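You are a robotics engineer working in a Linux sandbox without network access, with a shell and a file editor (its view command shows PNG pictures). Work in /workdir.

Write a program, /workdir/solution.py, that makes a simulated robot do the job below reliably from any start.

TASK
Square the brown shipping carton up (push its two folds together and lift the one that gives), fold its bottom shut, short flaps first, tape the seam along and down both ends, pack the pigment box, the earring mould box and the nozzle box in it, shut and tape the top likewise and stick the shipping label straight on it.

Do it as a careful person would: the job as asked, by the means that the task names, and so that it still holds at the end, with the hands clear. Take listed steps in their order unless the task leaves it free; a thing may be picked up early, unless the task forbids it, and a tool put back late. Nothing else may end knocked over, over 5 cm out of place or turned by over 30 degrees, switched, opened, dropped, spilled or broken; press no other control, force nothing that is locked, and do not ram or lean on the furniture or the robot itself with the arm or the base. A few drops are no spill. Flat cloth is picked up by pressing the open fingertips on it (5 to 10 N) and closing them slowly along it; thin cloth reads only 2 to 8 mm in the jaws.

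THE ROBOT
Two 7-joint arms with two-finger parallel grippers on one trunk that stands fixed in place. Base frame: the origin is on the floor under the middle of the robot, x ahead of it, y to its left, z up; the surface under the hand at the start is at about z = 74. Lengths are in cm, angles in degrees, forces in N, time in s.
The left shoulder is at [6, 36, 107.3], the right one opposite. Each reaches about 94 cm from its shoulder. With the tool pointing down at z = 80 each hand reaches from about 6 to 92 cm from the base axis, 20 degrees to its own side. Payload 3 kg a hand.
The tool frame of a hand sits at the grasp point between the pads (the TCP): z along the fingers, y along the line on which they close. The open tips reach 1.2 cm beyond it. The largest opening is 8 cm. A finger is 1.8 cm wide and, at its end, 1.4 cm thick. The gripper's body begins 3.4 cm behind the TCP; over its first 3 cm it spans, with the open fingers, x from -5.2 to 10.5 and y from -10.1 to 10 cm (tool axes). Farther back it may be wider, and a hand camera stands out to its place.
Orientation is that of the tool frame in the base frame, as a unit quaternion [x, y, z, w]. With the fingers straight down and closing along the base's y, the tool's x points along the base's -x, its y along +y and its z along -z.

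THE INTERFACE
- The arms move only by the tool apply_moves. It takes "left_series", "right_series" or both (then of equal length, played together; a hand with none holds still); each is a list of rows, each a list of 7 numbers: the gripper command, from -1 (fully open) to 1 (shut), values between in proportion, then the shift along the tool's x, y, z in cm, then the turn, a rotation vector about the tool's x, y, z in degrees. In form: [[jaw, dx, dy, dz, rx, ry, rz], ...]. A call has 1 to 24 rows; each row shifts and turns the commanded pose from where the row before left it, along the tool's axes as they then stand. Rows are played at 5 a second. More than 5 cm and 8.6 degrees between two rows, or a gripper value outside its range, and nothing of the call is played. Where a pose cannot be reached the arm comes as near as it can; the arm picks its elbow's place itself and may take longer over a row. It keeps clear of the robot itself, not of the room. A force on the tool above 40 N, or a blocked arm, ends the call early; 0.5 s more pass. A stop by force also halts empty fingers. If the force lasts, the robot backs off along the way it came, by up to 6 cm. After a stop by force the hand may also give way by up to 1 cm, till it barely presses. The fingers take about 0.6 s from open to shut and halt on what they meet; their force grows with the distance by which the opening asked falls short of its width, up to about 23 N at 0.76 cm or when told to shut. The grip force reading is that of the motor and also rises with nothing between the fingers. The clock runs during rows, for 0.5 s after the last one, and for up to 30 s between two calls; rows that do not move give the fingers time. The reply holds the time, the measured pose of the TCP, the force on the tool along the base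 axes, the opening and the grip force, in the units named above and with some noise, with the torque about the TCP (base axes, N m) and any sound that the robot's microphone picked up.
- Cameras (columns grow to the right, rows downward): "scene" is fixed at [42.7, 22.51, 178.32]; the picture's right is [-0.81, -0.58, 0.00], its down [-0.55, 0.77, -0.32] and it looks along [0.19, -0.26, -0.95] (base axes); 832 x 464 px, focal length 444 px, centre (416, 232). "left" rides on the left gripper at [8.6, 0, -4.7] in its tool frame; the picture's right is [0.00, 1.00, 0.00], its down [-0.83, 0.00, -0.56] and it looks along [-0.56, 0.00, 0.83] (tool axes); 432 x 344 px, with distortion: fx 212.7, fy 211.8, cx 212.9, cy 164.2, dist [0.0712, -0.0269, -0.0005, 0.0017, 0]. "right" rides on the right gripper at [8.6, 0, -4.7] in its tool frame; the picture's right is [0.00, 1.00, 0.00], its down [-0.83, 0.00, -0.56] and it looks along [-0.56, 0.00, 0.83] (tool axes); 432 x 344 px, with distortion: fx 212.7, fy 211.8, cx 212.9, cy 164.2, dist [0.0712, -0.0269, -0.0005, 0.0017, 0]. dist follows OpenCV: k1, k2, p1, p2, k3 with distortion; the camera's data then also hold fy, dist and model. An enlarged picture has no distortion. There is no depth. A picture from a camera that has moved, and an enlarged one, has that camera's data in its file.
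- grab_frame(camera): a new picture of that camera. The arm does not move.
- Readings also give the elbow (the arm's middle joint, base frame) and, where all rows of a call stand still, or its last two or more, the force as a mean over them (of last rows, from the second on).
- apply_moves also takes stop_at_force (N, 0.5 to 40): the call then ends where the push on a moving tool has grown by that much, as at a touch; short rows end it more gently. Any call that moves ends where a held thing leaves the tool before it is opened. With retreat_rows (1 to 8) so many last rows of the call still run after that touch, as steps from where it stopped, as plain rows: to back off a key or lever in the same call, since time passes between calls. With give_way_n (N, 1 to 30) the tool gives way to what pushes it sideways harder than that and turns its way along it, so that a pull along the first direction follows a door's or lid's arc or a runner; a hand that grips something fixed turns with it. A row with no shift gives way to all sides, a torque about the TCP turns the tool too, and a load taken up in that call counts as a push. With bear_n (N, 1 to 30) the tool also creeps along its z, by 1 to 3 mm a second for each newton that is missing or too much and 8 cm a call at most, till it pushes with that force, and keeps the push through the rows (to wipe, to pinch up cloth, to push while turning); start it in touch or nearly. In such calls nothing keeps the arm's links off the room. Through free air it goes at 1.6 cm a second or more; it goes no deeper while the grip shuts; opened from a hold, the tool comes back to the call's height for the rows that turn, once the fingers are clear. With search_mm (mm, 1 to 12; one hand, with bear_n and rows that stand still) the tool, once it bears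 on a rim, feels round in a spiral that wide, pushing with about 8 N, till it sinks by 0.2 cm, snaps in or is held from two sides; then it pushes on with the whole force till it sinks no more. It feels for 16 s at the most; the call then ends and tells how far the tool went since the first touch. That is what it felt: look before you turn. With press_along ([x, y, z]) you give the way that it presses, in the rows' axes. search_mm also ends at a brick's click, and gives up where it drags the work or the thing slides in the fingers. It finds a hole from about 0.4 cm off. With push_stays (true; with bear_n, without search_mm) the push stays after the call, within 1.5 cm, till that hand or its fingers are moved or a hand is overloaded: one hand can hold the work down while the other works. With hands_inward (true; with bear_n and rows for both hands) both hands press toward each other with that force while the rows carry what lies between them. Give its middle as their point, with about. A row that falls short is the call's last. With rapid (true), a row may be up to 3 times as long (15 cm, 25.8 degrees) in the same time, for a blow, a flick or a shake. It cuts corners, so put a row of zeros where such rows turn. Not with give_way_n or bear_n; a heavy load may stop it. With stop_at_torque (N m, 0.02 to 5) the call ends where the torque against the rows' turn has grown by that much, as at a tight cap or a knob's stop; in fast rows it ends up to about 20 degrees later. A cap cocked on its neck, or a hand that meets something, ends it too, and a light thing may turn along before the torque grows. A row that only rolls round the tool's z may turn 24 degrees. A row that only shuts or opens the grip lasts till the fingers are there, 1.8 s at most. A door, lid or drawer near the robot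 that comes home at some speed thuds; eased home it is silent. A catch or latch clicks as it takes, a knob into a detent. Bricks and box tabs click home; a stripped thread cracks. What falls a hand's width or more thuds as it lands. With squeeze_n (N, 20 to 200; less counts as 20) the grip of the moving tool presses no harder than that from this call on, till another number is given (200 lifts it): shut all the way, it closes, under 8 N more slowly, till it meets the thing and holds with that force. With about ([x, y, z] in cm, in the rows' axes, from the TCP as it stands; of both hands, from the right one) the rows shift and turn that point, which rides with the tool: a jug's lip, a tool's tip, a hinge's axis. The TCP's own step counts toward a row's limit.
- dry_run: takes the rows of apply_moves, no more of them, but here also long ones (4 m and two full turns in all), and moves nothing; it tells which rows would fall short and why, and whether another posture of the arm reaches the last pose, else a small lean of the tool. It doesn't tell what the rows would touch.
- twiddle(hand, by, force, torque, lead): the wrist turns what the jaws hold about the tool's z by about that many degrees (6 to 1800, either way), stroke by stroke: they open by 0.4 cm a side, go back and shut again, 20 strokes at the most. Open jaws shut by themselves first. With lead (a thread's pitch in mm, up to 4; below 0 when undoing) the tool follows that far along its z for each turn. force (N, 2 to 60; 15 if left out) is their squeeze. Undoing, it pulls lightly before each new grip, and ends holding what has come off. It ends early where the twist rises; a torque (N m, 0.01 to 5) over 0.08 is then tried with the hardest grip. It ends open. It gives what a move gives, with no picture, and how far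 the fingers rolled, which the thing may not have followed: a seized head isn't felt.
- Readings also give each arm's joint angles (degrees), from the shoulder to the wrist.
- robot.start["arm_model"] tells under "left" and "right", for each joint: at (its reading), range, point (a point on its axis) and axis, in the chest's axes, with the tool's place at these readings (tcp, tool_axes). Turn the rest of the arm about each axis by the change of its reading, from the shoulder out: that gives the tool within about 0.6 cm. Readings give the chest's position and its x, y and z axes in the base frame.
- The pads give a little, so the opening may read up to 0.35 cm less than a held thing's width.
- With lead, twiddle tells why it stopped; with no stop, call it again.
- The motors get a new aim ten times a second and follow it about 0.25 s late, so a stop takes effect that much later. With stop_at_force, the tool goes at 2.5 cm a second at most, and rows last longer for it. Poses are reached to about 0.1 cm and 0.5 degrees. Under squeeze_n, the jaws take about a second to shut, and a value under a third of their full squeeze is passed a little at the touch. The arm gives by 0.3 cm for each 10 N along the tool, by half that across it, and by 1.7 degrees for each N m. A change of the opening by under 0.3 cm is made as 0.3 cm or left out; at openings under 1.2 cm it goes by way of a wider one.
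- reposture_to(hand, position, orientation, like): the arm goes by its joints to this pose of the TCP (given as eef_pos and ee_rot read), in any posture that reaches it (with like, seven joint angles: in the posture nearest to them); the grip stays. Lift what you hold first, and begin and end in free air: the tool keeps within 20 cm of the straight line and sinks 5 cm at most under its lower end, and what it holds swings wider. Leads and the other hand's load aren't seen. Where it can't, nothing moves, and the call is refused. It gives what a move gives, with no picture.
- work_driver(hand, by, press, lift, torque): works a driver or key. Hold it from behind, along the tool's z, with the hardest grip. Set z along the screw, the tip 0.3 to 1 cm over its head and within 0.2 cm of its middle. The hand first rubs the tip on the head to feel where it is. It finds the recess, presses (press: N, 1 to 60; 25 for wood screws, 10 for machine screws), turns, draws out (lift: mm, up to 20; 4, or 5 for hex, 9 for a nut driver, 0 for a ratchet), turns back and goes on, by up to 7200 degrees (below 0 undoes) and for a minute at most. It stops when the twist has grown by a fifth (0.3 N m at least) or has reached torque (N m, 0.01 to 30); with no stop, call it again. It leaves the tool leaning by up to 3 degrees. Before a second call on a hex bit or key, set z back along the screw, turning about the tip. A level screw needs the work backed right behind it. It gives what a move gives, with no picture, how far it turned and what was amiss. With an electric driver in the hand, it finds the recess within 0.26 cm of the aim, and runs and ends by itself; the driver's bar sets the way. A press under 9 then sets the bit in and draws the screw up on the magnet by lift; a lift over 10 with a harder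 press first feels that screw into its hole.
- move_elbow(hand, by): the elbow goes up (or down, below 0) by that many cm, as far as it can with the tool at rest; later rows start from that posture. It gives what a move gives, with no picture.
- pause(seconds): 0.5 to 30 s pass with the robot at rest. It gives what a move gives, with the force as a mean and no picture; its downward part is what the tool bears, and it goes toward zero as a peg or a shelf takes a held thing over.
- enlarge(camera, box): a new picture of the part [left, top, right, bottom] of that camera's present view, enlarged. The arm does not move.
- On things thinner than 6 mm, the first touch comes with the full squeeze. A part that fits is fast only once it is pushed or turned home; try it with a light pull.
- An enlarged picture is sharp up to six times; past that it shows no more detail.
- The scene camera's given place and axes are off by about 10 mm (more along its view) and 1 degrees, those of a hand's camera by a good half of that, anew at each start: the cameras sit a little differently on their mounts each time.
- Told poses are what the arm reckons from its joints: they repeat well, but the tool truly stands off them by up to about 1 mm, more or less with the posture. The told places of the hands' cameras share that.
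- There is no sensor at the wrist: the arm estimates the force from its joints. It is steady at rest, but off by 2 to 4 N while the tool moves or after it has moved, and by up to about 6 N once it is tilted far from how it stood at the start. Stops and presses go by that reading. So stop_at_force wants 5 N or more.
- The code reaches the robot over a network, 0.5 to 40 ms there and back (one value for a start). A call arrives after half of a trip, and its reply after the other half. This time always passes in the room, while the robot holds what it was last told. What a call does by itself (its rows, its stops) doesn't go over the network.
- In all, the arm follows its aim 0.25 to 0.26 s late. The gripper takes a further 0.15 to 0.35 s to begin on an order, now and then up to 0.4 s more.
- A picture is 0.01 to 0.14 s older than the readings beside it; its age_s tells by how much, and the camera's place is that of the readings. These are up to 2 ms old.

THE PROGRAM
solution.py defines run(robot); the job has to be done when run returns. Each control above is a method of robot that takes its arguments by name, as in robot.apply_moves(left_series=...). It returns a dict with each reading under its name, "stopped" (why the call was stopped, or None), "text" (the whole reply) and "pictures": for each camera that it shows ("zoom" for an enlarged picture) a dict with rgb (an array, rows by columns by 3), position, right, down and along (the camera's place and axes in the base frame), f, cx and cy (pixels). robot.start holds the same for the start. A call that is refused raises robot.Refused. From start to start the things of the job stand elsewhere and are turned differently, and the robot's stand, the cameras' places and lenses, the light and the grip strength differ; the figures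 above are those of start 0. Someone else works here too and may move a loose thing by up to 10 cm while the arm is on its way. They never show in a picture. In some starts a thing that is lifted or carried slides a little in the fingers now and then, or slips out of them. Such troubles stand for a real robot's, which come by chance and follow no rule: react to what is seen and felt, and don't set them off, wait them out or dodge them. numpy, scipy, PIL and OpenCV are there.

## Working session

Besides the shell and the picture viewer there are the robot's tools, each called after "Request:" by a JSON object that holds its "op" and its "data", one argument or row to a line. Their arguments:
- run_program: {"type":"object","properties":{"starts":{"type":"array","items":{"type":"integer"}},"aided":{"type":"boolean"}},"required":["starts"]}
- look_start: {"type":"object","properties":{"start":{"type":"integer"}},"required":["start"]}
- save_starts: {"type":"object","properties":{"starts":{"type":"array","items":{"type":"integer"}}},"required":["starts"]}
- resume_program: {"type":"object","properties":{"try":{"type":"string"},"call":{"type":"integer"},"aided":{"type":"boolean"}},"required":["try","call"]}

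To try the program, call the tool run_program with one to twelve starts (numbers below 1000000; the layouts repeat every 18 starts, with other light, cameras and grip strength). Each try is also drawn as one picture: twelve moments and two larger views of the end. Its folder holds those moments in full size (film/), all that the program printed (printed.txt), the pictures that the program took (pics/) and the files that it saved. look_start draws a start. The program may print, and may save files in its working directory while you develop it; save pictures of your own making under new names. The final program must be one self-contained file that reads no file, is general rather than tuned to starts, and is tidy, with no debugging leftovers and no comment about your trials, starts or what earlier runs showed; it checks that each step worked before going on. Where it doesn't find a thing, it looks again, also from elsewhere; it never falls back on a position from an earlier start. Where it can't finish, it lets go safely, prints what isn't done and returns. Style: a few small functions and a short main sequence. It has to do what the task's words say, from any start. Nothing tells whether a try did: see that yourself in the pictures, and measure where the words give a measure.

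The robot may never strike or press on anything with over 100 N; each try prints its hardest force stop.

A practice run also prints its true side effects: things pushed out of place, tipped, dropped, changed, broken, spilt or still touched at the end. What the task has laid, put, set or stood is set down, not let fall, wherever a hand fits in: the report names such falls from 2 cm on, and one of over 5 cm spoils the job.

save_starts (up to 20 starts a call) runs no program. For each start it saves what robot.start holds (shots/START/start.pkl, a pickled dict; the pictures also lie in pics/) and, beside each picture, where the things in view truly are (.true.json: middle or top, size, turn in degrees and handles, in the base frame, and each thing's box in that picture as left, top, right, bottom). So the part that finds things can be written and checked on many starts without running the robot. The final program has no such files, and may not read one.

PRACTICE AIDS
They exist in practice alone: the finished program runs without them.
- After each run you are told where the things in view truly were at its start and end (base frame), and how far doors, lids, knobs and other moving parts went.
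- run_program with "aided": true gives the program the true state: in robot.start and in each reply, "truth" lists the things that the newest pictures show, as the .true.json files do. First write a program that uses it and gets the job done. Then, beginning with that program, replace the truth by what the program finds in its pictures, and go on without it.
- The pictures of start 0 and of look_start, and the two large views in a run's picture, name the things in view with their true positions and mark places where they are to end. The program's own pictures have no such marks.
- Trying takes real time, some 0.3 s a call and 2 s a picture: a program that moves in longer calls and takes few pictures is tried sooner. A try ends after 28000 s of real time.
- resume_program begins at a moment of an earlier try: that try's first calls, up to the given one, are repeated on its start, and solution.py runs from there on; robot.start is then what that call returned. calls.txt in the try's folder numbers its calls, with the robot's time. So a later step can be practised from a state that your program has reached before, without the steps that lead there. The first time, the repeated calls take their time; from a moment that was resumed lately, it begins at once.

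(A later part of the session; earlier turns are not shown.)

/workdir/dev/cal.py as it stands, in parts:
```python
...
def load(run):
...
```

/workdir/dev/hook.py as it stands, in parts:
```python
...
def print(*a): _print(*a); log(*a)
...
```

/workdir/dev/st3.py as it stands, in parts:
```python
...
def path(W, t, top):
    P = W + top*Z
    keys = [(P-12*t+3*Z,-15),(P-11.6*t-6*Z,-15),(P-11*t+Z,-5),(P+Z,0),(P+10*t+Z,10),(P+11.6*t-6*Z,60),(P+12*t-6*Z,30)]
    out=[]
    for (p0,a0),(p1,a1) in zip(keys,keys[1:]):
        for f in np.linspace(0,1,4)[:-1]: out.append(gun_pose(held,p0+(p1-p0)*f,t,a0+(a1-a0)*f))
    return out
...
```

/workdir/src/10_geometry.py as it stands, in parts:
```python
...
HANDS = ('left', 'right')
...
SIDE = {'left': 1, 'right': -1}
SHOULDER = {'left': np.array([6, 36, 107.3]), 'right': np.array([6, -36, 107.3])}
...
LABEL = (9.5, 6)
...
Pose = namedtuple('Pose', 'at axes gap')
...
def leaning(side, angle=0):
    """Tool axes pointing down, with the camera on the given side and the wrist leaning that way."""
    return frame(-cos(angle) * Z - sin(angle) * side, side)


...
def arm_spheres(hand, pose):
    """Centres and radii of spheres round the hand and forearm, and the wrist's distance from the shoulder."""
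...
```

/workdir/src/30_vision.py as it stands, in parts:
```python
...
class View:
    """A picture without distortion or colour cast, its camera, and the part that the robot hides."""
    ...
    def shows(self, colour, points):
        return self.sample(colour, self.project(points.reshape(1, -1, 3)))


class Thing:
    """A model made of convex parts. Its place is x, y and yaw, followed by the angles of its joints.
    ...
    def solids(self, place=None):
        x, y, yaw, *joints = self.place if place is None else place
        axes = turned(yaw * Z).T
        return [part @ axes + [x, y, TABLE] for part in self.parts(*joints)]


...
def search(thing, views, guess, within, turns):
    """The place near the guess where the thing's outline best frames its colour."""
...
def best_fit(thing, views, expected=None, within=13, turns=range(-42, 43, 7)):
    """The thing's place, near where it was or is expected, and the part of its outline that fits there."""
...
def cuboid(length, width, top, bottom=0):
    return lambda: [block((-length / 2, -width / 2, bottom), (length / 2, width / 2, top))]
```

Request:
{"op": "run_program", "data": {
  "starts": [108,253,254,221,230,117,118,119,120],
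  "aided": true
}}

```text
start 108: the program ran to its end; ended at 301 s after 198 calls; force stops 0; side effects: none; picture: runs/117_start108/film.png
truly, at the start (base frame, cm): brown shipping carton middle [59.3, -1.7, 74.2], turned -77.0 degrees; pigment box middle [82.2, -18.4, 75.7], turned 136.0 degrees; brown shipping carton inside top [55.0, -2.7, 81.3], turned -77.0 degrees; earring mould box middle [79.6, -34.5, 75.5], turned -104.0 degrees; nozzle box middle [77.2, 0.9, 75.4], turned -175.0 degrees; shipping label middle [67.2, 40.7, 81.5], turned -118.0 degrees; brown shipping carton back bottom flap middle [54.0, -17.3, 75.1], turned to 0.0 degrees (shut 90.0, open 0.0); brown shipping carton back wall middle [62.4, -15.4, 75.1], turned to 178.0 degrees (shut 90.0, open 0.0); red tape gun middle [63.8, 21.2, 76.9], turned 4.0 degrees; brown shipping carton back top flap middle [70.8, -13.5, 75.1], turned to 0.0 degrees (shut 90.0, open 0.0); label feeder middle [70.3, 39.0, 77.7], turned -118.0 degrees; brown shipping carton left top flap middle [66.7, 3.0, 74.8], turned to 0.0 degrees (shut 90.0, open 0.0); brown shipping carton front bottom flap middle [50.9, -3.6, 74.2], turned to 0.0 degrees (shut 90.0, open 0.0); brown shipping carton left wall middle [58.7, 1.2, 74.8], turned to 2.0 degrees (shut 90.0, open 0.0); brown shipping carton left bottom flap middle [50.6, -0.6, 74.8], turned to 0.0 degrees (shut 90.0, open 0.0); brown shipping carton front top flap middle [67.8, 0.2, 74.2], turned to 0.0 degrees (shut 90.0, open 0.0)
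truly, at the end (base frame, cm): brown shipping carton middle [59.3, -1.7, 74.2], turned -77.0 degrees; pigment box middle [82.2, -18.4, 75.7], turned 136.0 degrees; brown shipping carton inside top [55.0, -2.7, 81.3], turned -77.0 degrees; earring mould box middle [79.6, -34.5, 75.5], turned -104.0 degrees; nozzle box middle [77.2, 0.9, 75.4], turned -175.0 degrees; shipping label middle [67.2, 40.7, 81.5], turned -118.0 degrees
truly, parts that move: brown shipping carton back bottom flap turns from 90 (shut) to 0 (open) degrees: 0 at the start, 0 to 0 on the way, 0 at the end; brown shipping carton back wall turns from 90 (shut) to 0 (open) degrees: 178 at the start, 178 to 178 on the way, 178 at the end; brown shipping carton back top flap turns from 90 (shut) to 0 (open) degrees: 0 at the start, 0 to 0 on the way, 0 at the end; brown shipping carton left top flap turns from 90 (shut) to 0 (open) degrees: 0 at the start, 0 to 0 on the way, 0 at the end; brown shipping carton front bottom flap turns from 90 (shut) to 0 (open) degrees: 0 at the start, 0 to 0 on the way, 0 at the end; brown shipping carton left wall turns from 90 (shut) to 0 (open) degrees: 2 at the start, 2 to 2 on the way, 2 at the end; brown shipping carton left bottom flap turns from 90 (shut) to 0 (open) degrees: 0 at the start, 0 to 0 on the way, 0 at the end; brown shipping carton front top flap turns from 90 (shut) to 0 (open) degrees: 0 at the start, 0 to 0 on the way, 0 at the end
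Trying to find the things: the label feeder is not to be seen
Trying to find the things: the label feeder is not to be seen
Trying to find the things: the label feeder is not to be seen
Trying to find the things: the label feeder is not to be seen
Trying to find the things: the label feeder is not to be seen
FAILED find the things

start 253: the program ran to its end; ended at 1137 s after 674 calls; force stops 0; side effects: pigment box was let fall 3 cm into its place; earring mould box was let fall 3 cm into its place; picture: runs/117_start253/film.png
truly, at the start (base frame, cm): pigment box middle [60.6, -15.8, 75.7], turned -90.0 degrees; brown shipping carton inside top [31.6, -18.5, 81.3], turned -73.0 degrees; earring mould box middle [62.2, -27.9, 75.5], turned -140.0 degrees; nozzle box middle [56.8, -7.1, 75.4], turned -175.0 degrees; shipping label middle [39.1, 32.7, 81.5], turned -78.0 degrees; brown shipping carton back top flap middle [48.3, -27.9, 75.1], turned to 0.0 degrees (shut 90.0, open 0.0); brown shipping carton back wall middle [40.1, -30.5, 75.1], turned to 178.0 degrees (shut 90.0, open 0.0); red tape gun middle [44.2, 11.6, 76.9], turned -4.0 degrees; brown shipping carton back bottom flap middle [31.8, -33.1, 75.1], turned to 0.0 degrees (shut 90.0, open 0.0); brown shipping carton front top flap middle [44.1, -14.6, 74.2], turned to 0.0 degrees (shut 90.0, open 0.0); brown shipping carton left top flap middle [42.8, -11.8, 74.8], turned to 0.0 degrees (shut 90.0, open 0.0); brown shipping carton left wall middle [35.0, -14.3, 74.8], turned to 2.0 degrees (shut 90.0, open 0.0); leaflet middle [79.0, -15.9, 87.3], turned -91.0 degrees; brown shipping carton front bottom flap middle [27.6, -19.8, 74.2], turned to 0.0 degrees (shut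 90.0, open 0.0); brown shipping carton left bottom flap middle [27.1, -16.8, 74.8], turned to 0.0 degrees (shut 90.0, open 0.0); label feeder middle [42.6, 33.5, 77.7], turned -78.0 degrees
truly, at the end (base frame, cm): brown shipping carton middle [52.7, -8.6, 79.2], turned 18.0 degrees; shipping label middle [57.0, -11.1, 84.5], turned 109.0 degrees; label feeder middle [42.6, 33.5, 77.7], turned -78.0 degrees
truly, parts that move: brown shipping carton back top flap turns from 90 (shut) to 0 (open) degrees: 0 at the start, -96.9 to 90.8 on the way, 90.2 at the end; brown shipping carton back wall turns from 90 (shut) to 0 (open) degrees: 178 at the start, 45 to 178 on the way, 91.3 at the end; brown shipping carton back bottom flap turns from 90 (shut) to 0 (open) degrees: 0 at the start, -96.2 to 90.8 on the way, 90 at the end; brown shipping carton front top flap turns from 90 (shut) to 0 (open) degrees: 0 at the start, -95.2 to 90.3 on the way, 90.2 at the end; brown shipping carton left top flap turns from 90 (shut) to 0 (open) degrees: 0 at the start, 0 to 109.4 on the way, 89.9 at the end; brown shipping carton left wall turns from 90 (shut) to 0 (open) degrees: 2 at the start, 2 to 135 on the way, 88.7 at the end; brown shipping carton front bottom flap turns from 90 (shut) to 0 (open) degrees: 0 at the start, -95.3 to 90.3 on the way, 90 at the end; brown shipping carton left bottom flap turns from 90 (shut) to 0 (open) degrees: 0 at the start, 0 to 108.9 on the way, 89.7 at the end
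Trying to pack the nozzle box: a move was stopped: stopped in row 6 (right hand): the held thing left the tool; the commanded pose is now the measured one
FINISHED 669

start 254: the program ran to its end; ended at 1049 s after 629 calls; force stops 0; side effects: pigment box was let fall 3 cm into its place; earring mould box was let fall 4 cm into its place; picture: runs/117_start254/film.png
truly, at the start (base frame, cm): brown shipping carton middle [53.4, -7.5, 74.2], turned -101.0 degrees; pigment box middle [73.8, -23.8, 75.7], turned 79.0 degrees; brown shipping carton inside top [49.0, -6.6, 81.3], turned -101.0 degrees; earring mould box middle [62.1, -42.8, 75.5], turned 155.0 degrees; nozzle box middle [72.6, -8.6, 75.4], turned 115.0 degrees; shipping label middle [57.3, 35.4, 81.5], turned -102.0 degrees; brown shipping carton right wall middle [50.0, -24.1, 74.4], turned to 2.0 degrees (shut 90.0, open 0.0); brown shipping carton back wall middle [50.6, -21.2, 75.1], turned to 178.0 degrees (shut 90.0, open 0.0); brown shipping carton right bottom flap middle [41.9, -22.5, 74.4], turned to -0.0 degrees (shut 90.0, open 0.0); brown shipping carton right top flap middle [58.1, -25.8, 74.4], turned to -0.0 degrees (shut 90.0, open 0.0); brown shipping carton back bottom flap middle [42.1, -19.5, 75.1], turned to 0.0 degrees (shut 90.0, open 0.0); brown shipping carton back top flap middle [59.0, -22.9, 75.1], turned to 0.0 degrees (shut 90.0, open 0.0); red tape gun middle [60.6, 17.7, 76.9], turned -5.0 degrees; label feeder middle [60.8, 34.7, 77.7], turned -102.0 degrees; brown shipping carton front bottom flap middle [44.9, -5.7, 74.2], turned to 0.0 degrees (shut 90.0, open 0.0); brown shipping carton front top flap middle [61.8, -9.2, 74.2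], turned to 0.0 degrees (shut 90.0, open 0.0)
truly, at the end (base frame, cm): brown shipping carton middle [56.4, -9.7, 79.2], turned 17.0 degrees; shipping label middle [55.3, -13.8, 84.5], turned -73.0 degrees
truly, parts that move: brown shipping carton right wall turns from 90 (shut) to 0 (open) degrees: 2 at the start, 2 to 135 on the way, 88.5 at the end; brown shipping carton back wall turns from 90 (shut) to 0 (open) degrees: 178 at the start, 45 to 178 on the way, 91.5 at the end; brown shipping carton right bottom flap turns from 90 (shut) to 0 (open) degrees: -0 at the start, -0 to 110.5 on the way, 89.7 at the end; brown shipping carton right top flap turns from 90 (shut) to 0 (open) degrees: -0 at the start, -2 to 110.8 on the way, 89.9 at the end; brown shipping carton back bottom flap turns from 90 (shut) to 0 (open) degrees: 0 at the start, -95.1 to 90.7 on the way, 90 at the end; brown shipping carton back top flap turns from 90 (shut) to 0 (open) degrees: 0 at the start, -95.4 to 90.3 on the way, 90.2 at the end; brown shipping carton front bottom flap turns from 90 (shut) to 0 (open) degrees: 0 at the start, -95.4 to 90.3 on the way, 90 at the end; brown shipping carton front top flap turns from 90 (shut) to 0 (open) degrees: 0 at the start, -96 to 90.3 on the way, 90.3 at the end
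Trying to tape the bottom: the tape did not take
FINISHED 625

start 221: the program ran to its end; ended at 1024 s after 595 calls; force stops 0; side effects: pigment box was let fall 3 cm into its place; earring mould box was let fall 4 cm into its place; picture: runs/117_start221/film.png
truly, at the start (base frame, cm): brown shipping carton middle [61.3, -16.0, 74.2], turned -76.0 degrees; pigment box middle [81.1, -18.5, 75.7], turned 82.0 degrees; brown shipping carton inside top [57.0, -17.0, 81.3], turned -76.0 degrees; earring mould box middle [82.5, -31.9, 75.5], turned -84.0 degrees; nozzle box middle [86.0, -8.7, 75.4], turned -24.0 degrees; shipping label middle [68.2, 28.3, 81.5], turned -77.0 degrees; label feeder middle [71.7, 29.1, 77.7], turned -77.0 degrees; red tape gun middle [73.7, 10.9, 76.9], turned -7.0 degrees; brown shipping carton back bottom flap middle [56.2, -31.6, 75.1], turned to 0.0 degrees (shut 90.0, open 0.0); brown shipping carton back wall middle [64.6, -29.6, 75.1], turned to 178.0 degrees (shut 90.0, open 0.0); brown shipping carton front bottom flap middle [52.9, -18.0, 74.2], turned to 0.0 degrees (shut 90.0, open 0.0); brown shipping carton left bottom flap middle [52.6, -15.0, 74.8], turned to 0.0 degrees (shut 90.0, open 0.0); brown shipping carton left wall middle [60.6, -13.1, 74.8], turned to 2.0 degrees (shut 90.0, open 0.0); brown shipping carton back top flap middle [73.0, -27.6, 75.1], turned to 0.0 degrees (shut 90.0, open 0.0); brown shipping carton left top flap middle [68.6, -11.1, 74.8], turned to 0.0 degrees (shut 90.0, open 0.0); brown shipping carton front top flap middle [69.7, -14.0, 74.2], turned to 0.0 degrees (shut 90.0, open 0.0)
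truly, at the end (base frame, cm): brown shipping carton middle [58.7, -9.6, 79.2], turned 10.0 degrees; shipping label middle [56.7, -13.6, 84.5], turned -81.0 degrees
truly, parts that move: brown shipping carton back bottom flap turns from 90 (shut) to 0 (open) degrees: 0 at the start, -95.4 to 90.8 on the way, 90 at the end; brown shipping carton back wall turns from 90 (shut) to 0 (open) degrees: 178 at the start, 45 to 178 on the way, 92 at the end; brown shipping carton front bottom flap turns from 90 (shut) to 0 (open) degrees: 0 at the start, -95 to 90.3 on the way, 90 at the end; brown shipping carton left bottom flap turns from 90 (shut) to 0 (open) degrees: 0 at the start, 0 to 109.6 on the way, 89.7 at the end; brown shipping carton left wall turns from 90 (shut) to 0 (open) degrees: 2 at the start, 2 to 135 on the way, 88 at the end; brown shipping carton back top flap turns from 90 (shut) to 0 (open) degrees: 0 at the start, -94.7 to 90.6 on the way, 90.2 at the end; brown shipping carton left top flap turns from 90 (shut) to 0 (open) degrees: 0 at the start, -0.2 to 109.6 on the way, 89.9 at the end; brown shipping carton front top flap turns from 90 (shut) to 0 (open) degrees: 0 at the start, -95.2 to 90.3 on the way, 90.3 at the end
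FINISHED 591

start 230: the program ran to its end; ended at 1088 s after 646 calls; force stops 2, the hardest at 53 N; side effects: earring mould box was let fall 3 cm into its place; picture: runs/117_start230/film.png
truly, at the start (base frame, cm): brown shipping carton middle [63.2, -21.3, 74.2], turned -108.0 degrees; pigment box middle [82.6, -34.3, 75.7], turned 45.0 degrees; brown shipping carton inside top [58.9, -19.9, 81.3], turned -108.0 degrees; earring mould box middle [77.8, -49.0, 75.5], turned 125.0 degrees; nozzle box middle [86.5, -12.1, 75.4], turned -35.0 degrees; shipping label middle [71.4, 24.3, 81.5], turned -67.0 degrees; brown shipping carton back bottom flap middle [50.7, -32.0, 75.1], turned to 0.0 degrees (shut 90.0, open 0.0); brown shipping carton back wall middle [58.9, -34.6, 75.1], turned to 178.0 degrees (shut 90.0, open 0.0); red tape gun middle [69.0, 6.6, 76.9], turned 11.0 degrees; brown shipping carton back top flap middle [67.2, -37.3, 75.1], turned to 0.0 degrees (shut 90.0, open 0.0); brown shipping carton left bottom flap middle [56.2, -15.9, 74.8], turned to 0.0 degrees (shut 90.0, open 0.0); brown shipping carton front bottom flap middle [55.0, -18.7, 74.2], turned to 0.0 degrees (shut 90.0, open 0.0); label feeder middle [74.7, 25.8, 77.7], turned -67.0 degrees; brown shipping carton left wall middle [64.1, -18.4, 74.8], turned to 2.0 degrees (shut 90.0, open 0.0); brown shipping carton front top flap middle [71.4, -23.9, 74.2], turned to 0.0 degrees (shut 90.0, open 0.0); brown shipping carton left top flap middle [72.0, -20.9, 74.8], turned to 0.0 degrees (shut 90.0, open 0.0)
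truly, at the end (base frame, cm): brown shipping carton middle [55.2, -11.5, 79.2], turned 22.0 degrees; shipping label middle [53.7, -16.1, 84.5], turned -67.0 degrees; brown shipping carton left top flap middle [51.9, -20.6, 83.9], turned to 89.9 degrees (shut 90.0, open 0.0); brown shipping carton left wall middle [48.6, -22.0, 79.2], turned to 89.4 degrees (shut 90.0, open 0.0)
truly, parts that move: brown shipping carton back bottom flap turns from 90 (shut) to 0 (open) degrees: 0 at the start, -95.2 to 90.9 on the way, 90 at the end; brown shipping carton back wall turns from 90 (shut) to 0 (open) degrees: 178 at the start, 45 to 178 on the way, 90.6 at the end; brown shipping carton back top flap turns from 90 (shut) to 0 (open) degrees: 0 at the start, -95.4 to 90.9 on the way, 90.2 at the end; brown shipping carton left bottom flap turns from 90 (shut) to 0 (open) degrees: 0 at the start, 0 to 109.4 on the way, 89.7 at the end; brown shipping carton front bottom flap turns from 90 (shut) to 0 (open) degrees: 0 at the start, -94.7 to 90.3 on the way, 90 at the end; brown shipping carton left wall turns from 90 (shut) to 0 (open) degrees: 2 at the start, 2 to 135 on the way, 89.4 at the end; brown shipping carton front top flap turns from 90 (shut) to 0 (open) degrees: 0 at the start, -94.6 to 90.3 on the way, 90.3 at the end; brown shipping carton left top flap turns from 90 (shut) to 0 (open) degrees: 0 at the start, 0 to 109.6 on the way, 89.9 at the end
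Trying to square the carton up: a move was stopped: stopped in row 24 (right hand): the force on the tool passed its limit at 40 N (the readings are from after the stop); the commanded pose is now the measured one
Trying to tape the bottom: a move was stopped: stopped in row 4 (right hand): the held thing left the tool; the commanded pose is now the measured one
Trying to tape the top: a move was stopped: stopped in row 4 (right hand): the held thing left the tool; the commanded pose is now the measured one
FINISHED 642

start 117: the program ran to its end; ended at 306 s after 198 calls; force stops 0; side effects: none; picture: runs/117_start117/film.png
truly, at the start (base frame, cm): brown shipping carton middle [57.6, -15.4, 74.2], turned -102.0 degrees; pigment box middle [77.0, -17.8, 75.7], turned 151.0 degrees; brown shipping carton inside top [53.3, -14.5, 81.3], turned -102.0 degrees; earring mould box middle [80.8, -5.9, 75.5], turned -179.0 degrees; nozzle box middle [68.3, 0.8, 75.4], turned 156.0 degrees; shipping label middle [49.6, 31.8, 81.5], turned -83.0 degrees; brown shipping carton back top flap middle [63.3, -30.8, 75.1], turned to 0.0 degrees (shut 90.0, open 0.0); brown shipping carton back wall middle [54.8, -29.1, 75.1], turned to 178.0 degrees (shut 90.0, open 0.0); red tape gun middle [63.4, 14.9, 76.9], turned 0.0 degrees; brown shipping carton back bottom flap middle [46.4, -27.4, 75.1], turned to 0.0 degrees (shut 90.0, open 0.0); brown shipping carton front top flap middle [66.1, -17.1, 74.2], turned to 0.0 degrees (shut 90.0, open 0.0); brown shipping carton left top flap middle [66.3, -14.1, 74.8], turned to 0.0 degrees (shut 90.0, open 0.0); brown shipping carton left wall middle [58.2, -12.4, 74.8], turned to 2.0 degrees (shut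 90.0, open 0.0); brown shipping carton front bottom flap middle [49.2, -13.6, 74.2], turned to 0.0 degrees (shut 90.0, open 0.0); brown shipping carton left bottom flap middle [50.2, -10.8, 74.8], turned to 0.0 degrees (shut 90.0, open 0.0); label feeder middle [53.1, 32.2, 77.7], turned -83.0 degrees
truly, at the end (base frame, cm): brown shipping carton middle [57.6, -15.4, 74.2], turned -102.0 degrees; pigment box middle [77.0, -17.8, 75.7], turned 151.0 degrees; brown shipping carton inside top [53.3, -14.5, 81.3], turned -102.0 degrees; earring mould box middle [80.8, -5.9, 75.5], turned -179.0 degrees; nozzle box middle [68.3, 0.8, 75.4], turned 156.0 degrees; shipping label middle [49.6, 31.8, 81.5], turned -83.0 degrees; label feeder middle [53.1, 32.2, 77.7], turned -83.0 degrees; brown shipping carton right bottom flap middle [46.2, -30.4, 74.4], turned to -0.0 degrees (shut 90.0, open 0.0); brown shipping carton back bottom flap middle [46.4, -27.4, 75.1], turned to 0.0 degrees (shut 90.0, open 0.0); brown shipping carton right wall middle [54.2, -32.1, 74.4], turned to 2.0 degrees (shut 90.0, open 0.0)
truly, parts that move: brown shipping carton back top flap turns from 90 (shut) to 0 (open) degrees: 0 at the start, 0 to 0 on the way, 0 at the end; brown shipping carton back wall turns from 90 (shut) to 0 (open) degrees: 178 at the start, 178 to 178 on the way, 178 at the end; brown shipping carton back bottom flap turns from 90 (shut) to 0 (open) degrees: 0 at the start, 0 to 0 on the way, 0 at the end; brown shipping carton front top flap turns from 90 (shut) to 0 (open) degrees: 0 at the start, 0 to 0 on the way, 0 at the end; brown shipping carton left top flap turns from 90 (shut) to 0 (open) degrees: 0 at the start, 0 to 0 on the way, 0 at the end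; brown shipping carton left wall turns from 90 (shut) to 0 (open) degrees: 2 at the start, 2 to 2 on the way, 2 at the end; brown shipping carton front bottom flap turns from 90 (shut) to 0 (open) degrees: 0 at the start, 0 to 0 on the way, 0 at the end; brown shipping carton left bottom flap turns from 90 (shut) to 0 (open) degrees: 0 at the start, 0 to 0 on the way, 0 at the end
Trying to find the things: the label feeder is not to be seen
Trying to find the things: the label feeder is not to be seen
Trying to find the things: the label feeder is not to be seen
Trying to find the things: the label feeder is not to be seen
Trying to find the things: the label feeder is not to be seen
FAILED find the things

start 118: the program ran to its end; ended at 1018 s after 600 calls; force stops 0; side effects: pigment box was let fall 3 cm into its place; earring mould box was let fall 3 cm into its place; picture: runs/117_start118/film.png
truly, at the start (base frame, cm): pigment box middle [58.7, -9.2, 75.7], turned 148.0 degrees; brown shipping carton inside top [48.4, -32.8, 81.3], turned -55.0 degrees; earring mould box middle [75.0, -18.8, 75.5], turned 60.0 degrees; nozzle box middle [71.9, -3.8, 75.4], turned 155.0 degrees; shipping label middle [58.4, 27.6, 81.5], turned -94.0 degrees; brown shipping carton back bottom flap middle [53.1, -46.6, 75.1], turned to 0.0 degrees (shut 90.0, open 0.0); brown shipping carton back wall middle [60.2, -41.6, 75.1], turned to 178.0 degrees (shut 90.0, open 0.0); brown shipping carton front bottom flap middle [45.0, -35.2, 74.2], turned to 0.0 degrees (shut 90.0, open 0.0); brown shipping carton back top flap middle [67.2, -36.6, 75.1], turned to 0.0 degrees (shut 90.0, open 0.0); brown shipping carton left bottom flap middle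 [43.6, -32.5, 74.8], turned to 0.0 degrees (shut 90.0, open 0.0); brown shipping carton left wall middle [50.3, -27.8, 74.8], turned to 2.0 degrees (shut 90.0, open 0.0); red tape gun middle [57.0, 11.0, 76.9], turned -2.0 degrees; brown shipping carton front top flap middle [59.1, -25.2, 74.2], turned to 0.0 degrees (shut 90.0, open 0.0); brown shipping carton left top flap middle [57.1, -23.0, 74.8], turned to 0.0 degrees (shut 90.0, open 0.0); leaflet middle [93.6, -11.1, 87.3], turned -92.0 degrees; label feeder middle [62.0, 27.4, 77.7], turned -94.0 degrees
truly, at the end (base frame, cm): brown shipping carton middle [56.7, -10.9, 79.2], turned 18.0 degrees; shipping label middle [55.6, -15.0, 84.5], turned -71.0 degrees
truly, parts that move: brown shipping carton back bottom flap turns from 90 (shut) to 0 (open) degrees: 0 at the start, -95.7 to 90.9 on the way, 90 at the end; brown shipping carton back wall turns from 90 (shut) to 0 (open) degrees: 178 at the start, 45 to 178 on the way, 90.4 at the end; brown shipping carton front bottom flap turns from 90 (shut) to 0 (open) degrees: 0 at the start, -94.7 to 90.3 on the way, 90 at the end; brown shipping carton back top flap turns from 90 (shut) to 0 (open) degrees: 0 at the start, -95.9 to 90.8 on the way, 90.2 at the end; brown shipping carton left bottom flap turns from 90 (shut) to 0 (open) degrees: 0 at the start, 0 to 110.7 on the way, 89.7 at the end; brown shipping carton left wall turns from 90 (shut) to 0 (open) degrees: 2 at the start, 2 to 135 on the way, 89.6 at the end; brown shipping carton front top flap turns from 90 (shut) to 0 (open) degrees: 0 at the start, -93.8 to 90.3 on the way, 90.3 at the end; brown shipping carton left top flap turns from 90 (shut) to 0 (open) degrees: 0 at the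 start, 0 to 109.4 on the way, 89.9 at the end
FINISHED 593

start 119: the program ran to its end; ended at 1053 s after 640 calls; force stops 0; side effects: po moulds broken; po moulds was dropped, not set down; pigment box was let fall 3 cm into its place; earring mould box was let fall 25 cm into its place; picture: runs/117_start119/film.png
truly, at the start (base frame, cm): brown shipping carton middle [57.2, -11.0, 74.2], turned -97.0 degrees; pigment box middle [76.7, -22.3, 75.7], turned -69.0 degrees; brown shipping carton inside top [52.7, -10.5, 81.3], turned -97.0 degrees; earring mould box middle [76.1, -34.2, 75.5], turned -130.0 degrees; nozzle box middle [79.0, -3.1, 75.4], turned -31.0 degrees; shipping label middle [67.0, 37.0, 81.5], turned -117.0 degrees; red tape gun middle [61.5, 15.8, 76.9], turned 8.0 degrees; brown shipping carton back bottom flap middle [46.8, -23.8, 75.1], turned to 0.0 degrees (shut 90.0, open 0.0); brown shipping carton back wall middle [55.4, -24.9, 75.1], turned to 178.0 degrees (shut 90.0, open 0.0); brown shipping carton back top flap middle [63.9, -26.0, 75.1], turned to 0.0 degrees (shut 90.0, open 0.0); brown shipping carton front bottom flap middle [48.6, -9.9, 74.2], turned to 0.0 degrees (shut 90.0, open 0.0); brown shipping carton left wall middle [57.5, -8.1, 74.8], turned to 2.0 degrees (shut 90.0, open 0.0); label feeder middle [70.2, 35.4, 77.7], turned -117.0 degrees; brown shipping carton left bottom flap middle [49.4, -7.0, 74.8], turned to 0.0 degrees (shut 90.0, open 0.0); brown shipping carton left top flap middle [65.7, -9.1, 74.8], turned to 0.0 degrees (shut 90.0, open 0.0); brown shipping carton front top flap middle [65.7, -12.2, 74.2], turned to 0.0 degrees (shut 90.0, open 0.0)
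truly, at the end (base frame, cm): brown shipping carton middle [57.3, -9.1, 79.2], turned 21.0 degrees; shipping label middle [56.2, -13.4, 84.5], turned -69.0 degrees
truly, parts that move: brown shipping carton back bottom flap turns from 90 (shut) to 0 (open) degrees: 0 at the start, -95 to 90.8 on the way, 90 at the end; brown shipping carton back wall turns from 90 (shut) to 0 (open) degrees: 178 at the start, 45 to 178 on the way, 91.2 at the end; brown shipping carton back top flap turns from 90 (shut) to 0 (open) degrees: 0 at the start, -95 to 90.3 on the way, 90.2 at the end; brown shipping carton front bottom flap turns from 90 (shut) to 0 (open) degrees: 0 at the start, -95.2 to 90.3 on the way, 90 at the end; brown shipping carton left wall turns from 90 (shut) to 0 (open) degrees: 2 at the start, 2 to 135 on the way, 88.8 at the end; brown shipping carton left bottom flap turns from 90 (shut) to 0 (open) degrees: 0 at the start, 0 to 109.7 on the way, 89.7 at the end; brown shipping carton left top flap turns from 90 (shut) to 0 (open) degrees: 0 at the start, 0 to 109.2 on the way, 89.9 at the end; brown shipping carton front top flap turns from 90 (shut) to 0 (open) degrees: 0 at the start, -94.4 to 90.3 on the way, 90.2 at the end
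Trying to pack the earring mould box: a move was stopped: stopped in row 9 (right hand): the held thing left the tool; the commanded pose is now the measured one
Trying to pack the nozzle box: a move was stopped: stopped in row 8 (right hand): the held thing left the tool; the commanded pose is now the measured one
Trying to tape the top: a move was stopped: stopped in row 4 (right hand): the held thing left the tool; the commanded pose is now the measured one
FINISHED 636

start 120: the program ran to its end; ended at 298 s after 198 calls; force stops 0; side effects: none; picture: runs/117_start120/film.png
truly, at the start (base frame, cm): brown shipping carton middle [52.0, -11.1, 74.2], turned -86.0 degrees; pigment box middle [77.6, -11.7, 75.7], turned 134.0 degrees; brown shipping carton inside top [47.6, -11.4, 81.3], turned -86.0 degrees; earring mould box middle [72.0, -26.4, 75.5], turned 59.0 degrees; nozzle box middle [76.1, 0.5, 75.4], turned 14.0 degrees; shipping label middle [59.2, 32.6, 81.5], turned -102.0 degrees; brown shipping carton back top flap middle [61.6, -24.4, 75.1], turned to 0.0 degrees (shut 90.0, open 0.0); red tape gun middle [60.5, 14.8, 76.9], turned -8.0 degrees; brown shipping carton back wall middle [53.0, -25.0, 75.1], turned to 178.0 degrees (shut 90.0, open 0.0); label feeder middle [62.6, 31.8, 77.7], turned -102.0 degrees; brown shipping carton back bottom flap middle [44.4, -25.7, 75.1], turned to 0.0 degrees (shut 90.0, open 0.0); brown shipping carton front top flap middle [60.6, -10.5, 74.2], turned to 0.0 degrees (shut 90.0, open 0.0); brown shipping carton left top flap middle [60.0, -7.5, 74.8], turned to 0.0 degrees (shut 90.0, open 0.0); brown shipping carton left wall middle [51.8, -8.1, 74.8], turned to 2.0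 degrees (shut 90.0, open 0.0); brown shipping carton front bottom flap middle [43.4, -11.7, 74.2], turned to 0.0 degrees (shut 90.0, open 0.0); brown shipping carton left bottom flap middle [43.6, -8.7, 74.8], turned to 0.0 degrees (shut 90.0, open 0.0)
truly, at the end (base frame, cm): brown shipping carton middle [52.0, -11.1, 74.2], turned -86.0 degrees; pigment box middle [77.6, -11.7, 75.7], turned 134.0 degrees; brown shipping carton inside top [47.6, -11.4, 81.3], turned -86.0 degrees; earring mould box middle [72.0, -26.4, 75.5], turned 59.0 degrees; nozzle box middle [76.1, 0.5, 75.4], turned 14.0 degrees; shipping label middle [59.2, 32.6, 81.5], turned -102.0 degrees; brown shipping carton right bottom flap middle [45.0, -28.6, 74.4], turned to -0.0 degrees (shut 90.0, open 0.0); brown shipping carton back bottom flap middle [44.4, -25.7, 75.1], turned to 0.0 degrees (shut 90.0, open 0.0)
truly, parts that move: brown shipping carton back top flap turns from 90 (shut) to 0 (open) degrees: 0 at the start, 0 to 0 on the way, 0 at the end; brown shipping carton back wall turns from 90 (shut) to 0 (open) degrees: 178 at the start, 178 to 178 on the way, 178 at the end; brown shipping carton back bottom flap turns from 90 (shut) to 0 (open) degrees: 0 at the start, 0 to 0 on the way, 0 at the end; brown shipping carton front top flap turns from 90 (shut) to 0 (open) degrees: 0 at the start, 0 to 0 on the way, 0 at the end; brown shipping carton left top flap turns from 90 (shut) to 0 (open) degrees: 0 at the start, 0 to 0 on the way, 0 at the end; brown shipping carton left wall turns from 90 (shut) to 0 (open) degrees: 2 at the start, 2 to 2 on the way, 2 at the end; brown shipping carton front bottom flap turns from 90 (shut) to 0 (open) degrees: 0 at the start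, 0 to 0 on the way, 0 at the end; brown shipping carton left bottom flap turns from 90 (shut) to 0 (open) degrees: 0 at the start, 0 to 0 on the way, 0 at the end
Trying to find the things: the label feeder is not to be seen
Trying to find the things: the label feeder is not to be seen
Trying to find the things: the label feeder is not to be seen
Trying to find the things: the label feeder is not to be seen
Trying to find the things: the label feeder is not to be seen
FAILED find the things
```

```bash
cd /workdir; python3 dev/sum.py 117 | cut -c1-170 | grep -v "^carton\|FINISHED\|== 23" | awk '/^#####/{n=0} n++<16'; python3 -c "
import cv2,numpy as np
cv2.imwrite('/tmp/a.jpg', np.vstack([np.hstack([cv2.imread('runs/117_start%d/L%03d.jpg'%(s,i))[:, :432] for i in (4,5,6)]) for s in (108,117,120)]))"
```

```text
##### 117_start108
== 0 find the things call 0 t 0
  L4 label f q0.41 [60 25  0] err [-10.3 -14.   28. ]
  L5 label f q0.24 [60 25  0] err [-10.3 -14.   28. ]
  L6 label f q0.28 [60 25  0] err [-10.3 -14.   28. ]
Trying to find the things: the label feeder is not to be seen
  L10 label f q0.41 [60 25  0] err [-10.3 -14.   28. ]
  L11 label f q0.24 [60 25  0] err [-10.3 -14.   28. ]
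  L12 label f q0.28 [60 25  0] err [-10.3 -14.   28. ]
Trying to find the things: the label feeder is not to be seen
  L16 label f q0.41 [60 25  0] err [-10.3 -14.   28. ]
  L17 label f q0.34 [60 25  0] err [-10.3 -14.   28. ]
  L18 label f q0.28 [60 25  0] err [-10.3 -14.   28. ]
Trying to find the things: the label feeder is not to be seen
  L22 label f q0.41 [60 25  0] err [-10.3 -14.   28. ]
  L23 label f q0.25 [60 25  0] err [-10.3 -14.   28. ]
##### 117_start117
  L4 label f q0.41 [60 25  0] err [ 6.9 -7.2 -7. ]
  L5 label f q0.47 [60 25  0] err [ 6.9 -7.2 -7. ]
  L6 label f q0.28 [60 25  0] err [ 6.9 -7.2 -7. ]
Trying to find the things: the label feeder is not to be seen
  L10 label f q0.41 [60 25  0] err [ 6.9 -7.2 -7. ]
  L11 label f q0.47 [60 25  0] err [ 6.9 -7.2 -7. ]
  L12 label f q0.26 [60 25  0] err [ 6.9 -7.2 -7. ]
Trying to find the things: the label feeder is not to be seen
  L16 label f q0.42 [60 25  0] err [ 6.9 -7.2 -7. ]
  L17 label f q0.47 [60 25  0] err [ 6.9 -7.2 -7. ]
  L18 label f q0.27 [60 25  0] err [ 6.9 -7.2 -7. ]
Trying to find the things: the label feeder is not to be seen
  L22 label f q0.41 [60 25  0] err [ 6.9 -7.2 -7. ]
  L23 label f q0.47 [60 25  0] err [ 6.9 -7.2 -7. ]
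  L24 label f q0.27 [60 25  0] err [ 6.9 -7.2 -7. ]
##### 117_start118
  L7 nozzle  q0.96 [ 72  -4 -21] err [0.13 0.1  3.87]
##### 117_start119
== 12 pack the pigment box call 278 t 455
  L35 pigment q0.28 [ 77 -22 -69] err [ 0.05 -0.01 -0.42]
== 13 pack the earring mould box call 322 t 525
   . 334 travel:286  heard: thud stopped in row 9 (right hand): the held thing left the tool
Trying to pack the earring mould box: a move was stopped: stopped in row 9 (right hand): the held thing left the tool
== 14 pack the nozzle box call 354 t 572
   . 382 rise:281  heard: thud stopped in row 8 (right hand): the held thing left the tool
Trying to pack the nozzle box: a move was stopped: stopped in row 8 (right hand): the held thing left the tool
== 16 fold the far top flap call 437 t 703
   . 444 fold_short_flap:952 r[-11  -5  31] heard: crack
== 19 tape the top call 492 t 800
   . 517 rise:281  stopped in row 4 (right hand): the held thing left the tool
Trying to tape the top: a move was stopped: stopped in row 4 (right hand): the held thing left the tool
##### 117_start120
== 0 find the things call 0 t 0
  L4 label f q0.43 [60 25  0] err [-2.6 -6.8 12. ]
  L5 label f q0.47 [60 25  0] err [-2.6 -6.8 12. ]
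  L6 label f q0.40 [60 25  0] err [-2.6 -6.8 12. ]
Trying to find the things: the label feeder is not to be seen
  L10 label f q0.43 [60 25  0] err [-2.6 -6.8 12. ]
  L11 label f q0.26 [60 25  0] err [-2.6 -6.8 12. ]
  L12 label f q0.43 [60 25  0] err [-2.6 -6.8 12. ]
Trying to find the things: the label feeder is not to be seen
  L16 label f q0.43 [60 25  0] err [-2.6 -6.8 12. ]
  L17 label f q0.47 [60 25  0] err [-2.6 -6.8 12. ]
  L18 label f q0.42 [60 25  0] err [-2.6 -6.8 12. ]
Trying to find the things: the label feeder is not to be seen
  L22 label f q0.43 [60 25  0] err [-2.6 -6.8 12. ]
  L23 label f q0.46 [60 25  0] err [-2.6 -6.8 12. ]
##### 117_start221
##### 117_start230
== 1 square the carton up call 34 t 43
   . 43 square_up:759  stopped in row 24 (right hand): the force on the tool passed its limit at 40 N 
Trying to square the carton up: a move was stopped: stopped in row 24 (right hand): the force on the tool passed its limit at 40 N 
== 8 tape the bottom call 184 t 304
   . 209 rise:281  stopped in row 4 (right hand): the held thing left the tool
Trying to tape the bottom: a move was stopped: stopped in row 4 (right hand): the held thing left the tool
== 19 tape the top call 499 t 836
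   . 524 rise:281  stopped in row 4 (right hand): the held thing left the tool
Trying to tape the top: a move was stopped: stopped in row 4 (right hand): the held thing left the tool
== 21 take the label call 600 t 1004
   . 611 reposture:292  stopped (left hand): the force on the tool passed its limit at 53 N 
##### 117_start253
== 1 square the carton up call 34 t 43
   . 40 square_up:757 l[-5 17  7] r[  6 -14   1]
== 7 fold the long bottom flaps call 164 t 258
   . 174 fold_long_flaps:990 r[-4  0 19]
== 14 pack the nozzle box call 392 t 645
   . 410 lower_into:1302  stopped in row 6 (right hand): the held thing left the tool
Trying to pack the nozzle box: a move was stopped: stopped in row 6 (right hand): the held thing left the tool
== 18 fold the long top flaps call 488 t 805
   . 498 fold_long_flaps:990 r[-2 -4 19]
##### 117_start254
== 8 tape the bottom call 164 t 264
Trying to tape the bottom: the tape did not take
== 12 pack the pigment box call 329 t 540
  L41 pigment q0.36 [ 74 -24  78] err [ 0.12  0.06 -0.96]
```

View /tmp/a.jpg

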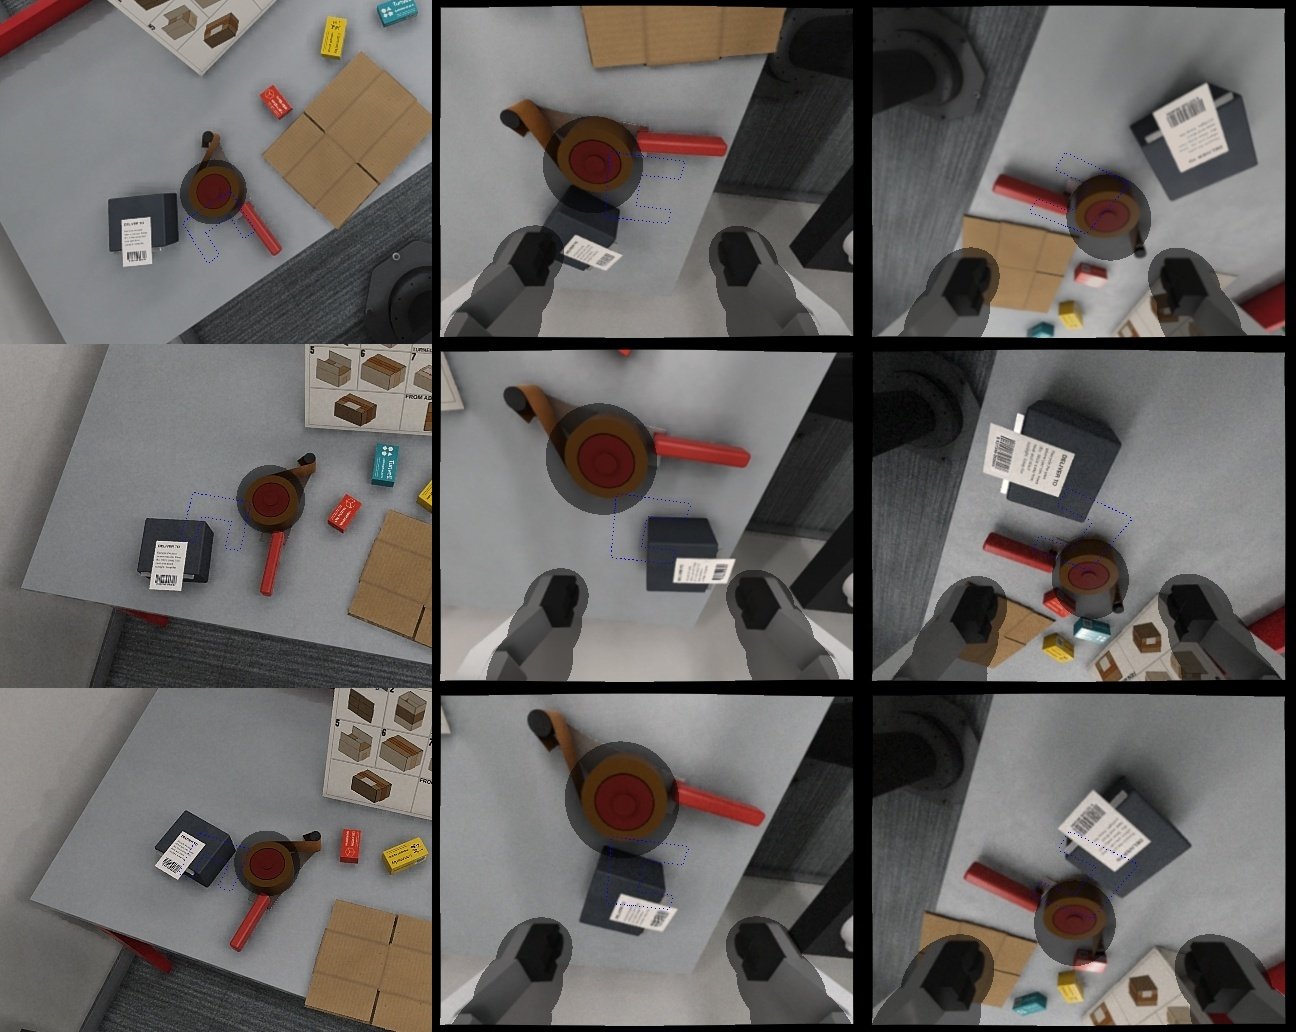

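```bash
cd /workdir && cat > dev/sv.py <<'E'
import sys; sys.path.insert(0,'/workdir/dev'); from cal import *
import pickle,os,re
from multiprocessing import Pool
def truth(n):
    T={}
    for k in range(n%18,300,18):
        for f in glob.glob(f'/workdir/shots/{k}/pics/*.true.json'):
            d=json.load(open(f)); d=d if isinstance(d,list) else d.get('things',d)
            for t in d:
                if 'centre' in t: T[t['name']]=np.array([*t['centre'][:2],t.get('yaw',0)])
    return T
def cases():
    seen={}
    for r in sorted(glob.glob('/workdir/runs/*/pics/00[5-8]_scene.png')):
        n=int(re.search(r'start(\d+)',r)[1])
        if int(r.split('/')[3][:3])>=84: seen[n]=r
    return sorted(seen.items())+[(int(os.path.basename(d)),d+'/start.pkl') for d in sorted(glob.glob('/workdir/shots/2??'))]
def scene(f):
    hidden=[]
    if f.endswith('pkl'):
        s=pickle.load(open(f,'rb')); p=s['pictures']['scene']
        arms={h:(Pose(np.array(s[h+'_eef_pos']),Rotation.from_quat(s[h+'_ee_rot']).as_matrix(),8),s[h+'_elbow']) for h in HANDS}
    else:
        p=pic(f); arms={h:(Pose(np.array([32,52*SIDE[h],108]),leaning(-X),8),[-8,27*SIDE[h],135]) for h in HANDS}
    for h,(pose,elbow) in arms.items():
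        c,r,_=arm_spheres(h,pose); hidden.append((c[:-5],r[:-5])); hidden+=[(np.linspace(elbow,e,6),[8]*6) for e in (c[-5],SHOULDER[h])]
    return p,hidden
def mk(p,hidden): return View(p,np.zeros(6),np.full(3,.7),[*map(np.concatenate,zip(*hidden))])
def one(case):
    n,f=case; T=truth(n); p,hidden=scene(f); g=Thing('','red',tape_gun,T['red tape gun'])
    v=mk(p,hidden+[([g.solids()[1].mean(0)],[6.5])]); out='%3d'%n
    if np.isnan(v.shows('dark',np.array([[*T['label feeder'][:2],81.5]])+np.mgrid[-6:7:3,-6:7:3,0:1].T.reshape(-1,3))).mean()>.15: return None
    for th,name in ((Thing('','dark',feeder_top,(60,25,0)),'label feeder'),(Thing('','white',cuboid(*LABEL,7.55,7.45),(60,25,0)),'shipping label')):
        pl,q=best_fit(th,[v],within=55,turns=range(-88,89,8)); e=pl-T[name]-[0,0,90]
        out+='  q%.2f %s'%(q,np.round(e,1))+(' BAD' if q<.5 or abs(e[:2]).max()>4 or abs(e[2])>6 else '')
    return out
if __name__=='__main__':
    for o in Pool(4).imap(one,cases()):
        if o: print(o,flush=True)
E
nproc; OMP_NUM_THREADS=1 python3 dev/sv.py
```

```text
2
  1  q0.69 [ 0.1 -0.5  0.2]  q1.00 [-0.1 -0.3  1.2]
  3  q0.69 [-3.   1.2  0.2]  q1.00 [-3.3  1.3  0.4]
  5  q0.76 [ 1.2 -1.4 -0.5]  q1.00 [ 0.8 -1.5 -0.3]
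  6  q0.73 [ 1.6  0.6 -0. ]  q1.00 [1.1 0.5 0.7]
  7  q0.73 [-2.1  0.6 -0.3]  q0.92 [-2.4  0.5 -0.1]
  8  q0.70 [-0.3  2.4  0.1]  q1.00 [-0.7  2.2  0.5]
  9  q0.73 [ 1.  -0.  -0.6]  q1.00 [ 0.6 -0.  -0.1]
 10  q0.70 [-2.1 -2.   0.4]  q1.00 [-2.4 -1.9  0.5]
 11  q0.70 [-0.2 -0.4  0.6]  q0.97 [-0.8 -0.1  0.9]
 12  q0.73 [ 1.9 -0.7  0.1]  q1.00 [ 1.4 -0.5  0.5]
 13  q0.71 [ 2.7 -0.2  0.4]  q1.00 [ 2.1 -0.4 -1.1]
 14  q0.76 [ 2.3  1.2 -0. ]  q0.98 [1.8 1.  0.1]
 15  q0.70 [ 0.9  1.9 -1.4]  q1.00 [ 0.5  2.  -0.9]
 16  q0.89 [ 1.8  0.4 -0.4]  q0.98 [ 1.3  0.1 -0.9]
 17  q0.64 [ 0.8 -1.  -0.6]  q1.00 [ 0.3 -0.8 -0.6]
108  q0.63 [-0.7 -2.   0.3]  q1.00 [-1.2 -1.6  0.6]
109  q0.68 [ 0.1  0.9 -1. ]  q1.00 [-0.2  0.9 -0.5]
110  q0.76 [ 0.7  0.5 -0.3]  q1.00 [ 0.4  0.6 -0.1]
111  q0.71 [0.7 2.9 0.8]  q0.88 [0.  2.9 0.9]
112  q0.77 [ 1.1 -0.8 -1.1]  q0.96 [ 0.7 -0.9 -0.9]
113  q0.55 [ -0.2   0.2 -89.3] BAD  q1.00 [0.6 3.1 0.5]
114  q0.71 [0.1 2.  0.6]  q1.00 [-0.5  1.7  0.9]
115  q0.90 [1.8 1.4 0.7]  q0.89 [1.4 1.1 0.5]
116  q0.91 [-1.1  0.  -0.6]  q1.00 [-1.5 -0.2 -0.7]
117  q0.72 [ 0.3 -0.7 -0.6]  q1.00 [-0.2 -0.7  0.1]
118  q0.63 [-1.6  1.6  0. ]  q1.00 [-1.9  1.8  0.2]
119  q0.71 [-2.4  1.7 -1.1]  q1.00 [-2.6  2.  -0.5]
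120  q0.48 [ -5.3 -11.8   1.9] BAD  q0.97 [-1.3 -0.3  0.4]
221  q0.70 [ 2.9  1.3 -0. ]  q0.92 [2.2 1.3 0.4]
230  q0.73 [0.1 2.  0.8]  q0.97 [-0.3  1.8  1.2]
253  q0.73 [0.  1.3 0.3]  q1.00 [-0.4  1.2  0.9]
254  q0.73 [ 0.9 -2.2  0.5]  q1.00 [ 0.5 -2.   0.6]
201  q0.54 [ -0.2  -3.7 -89.5] BAD  q1.00 [-0.1 -1.   1.2]
202  q0.88 [ 2.2 -2.4  0.1]  q1.00 [ 1.8 -2.6 -0.1]
203  q0.83 [-0.3  1.4  0.2]  q1.00 [-0.5  1.3  0.5]
204  q0.78 [-0.3  1.4  0.3]  q1.00 [-0.8  1.2  0.2]
211  q0.86 [-1.  -1.1 -0.4]  q1.00 [-1.3 -1.2 -0.8]
212  q0.91 [0.5 0.5 0.7]  q0.93 [0.1 0.4 0.8]
214  q0.76 [0.1 2.1 1.8]  q0.94 [-0.1  1.7  1.4]
216  q0.47 [  1.8   1.3 -12.4] BAD  q1.00 [1.3 1.7 1. ]
220  q0.84 [ 2.  -1.3 -2.2]  q1.00 [ 1.4 -1.4 -2. ]
222  q0.36 [ -3.2  -3.4 -90. ] BAD  q1.00 [-2.2  0.6  0.3]
226  q0.73 [0.9 0.8 0.9]  q1.00 [0.4 0.8 0.7]
227  q0.41 [ -0.5  -3.5 -85.5] BAD  q0.97 [ 0.7 -0.4  1.5]
230  q0.73 [0.1 2.  0.8]  q0.97 [-0.3  1.8  1.2]
232  q0.88 [-2.1 -2.  -1. ]  q0.39 [  -0.7  -45.6 -134.3] BAD
237  q0.70 [-0.5 -0.4 -1.3]  q1.00 [-1.1 -0.3 -1. ]
241  q0.42 [ -0.   -5.  -99.8] BAD  q0.96 [ 1.8  0.9 -0.6]
248  q0.73 [-1.3  3.   0.8]  q0.98 [-1.6  2.8  1.3]
255  q0.67 [ 1.2 -2.8 -0.8]  q1.00 [ 0.9 -2.6  0.2]
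256  q0.73 [-2.2 -1.6 -0.5]  q1.00 [-2.6 -1.7 -0.4]
257  q0.72 [ 2.   2.1 -0.2]  q1.00 [1.5 1.9 0.4]
```

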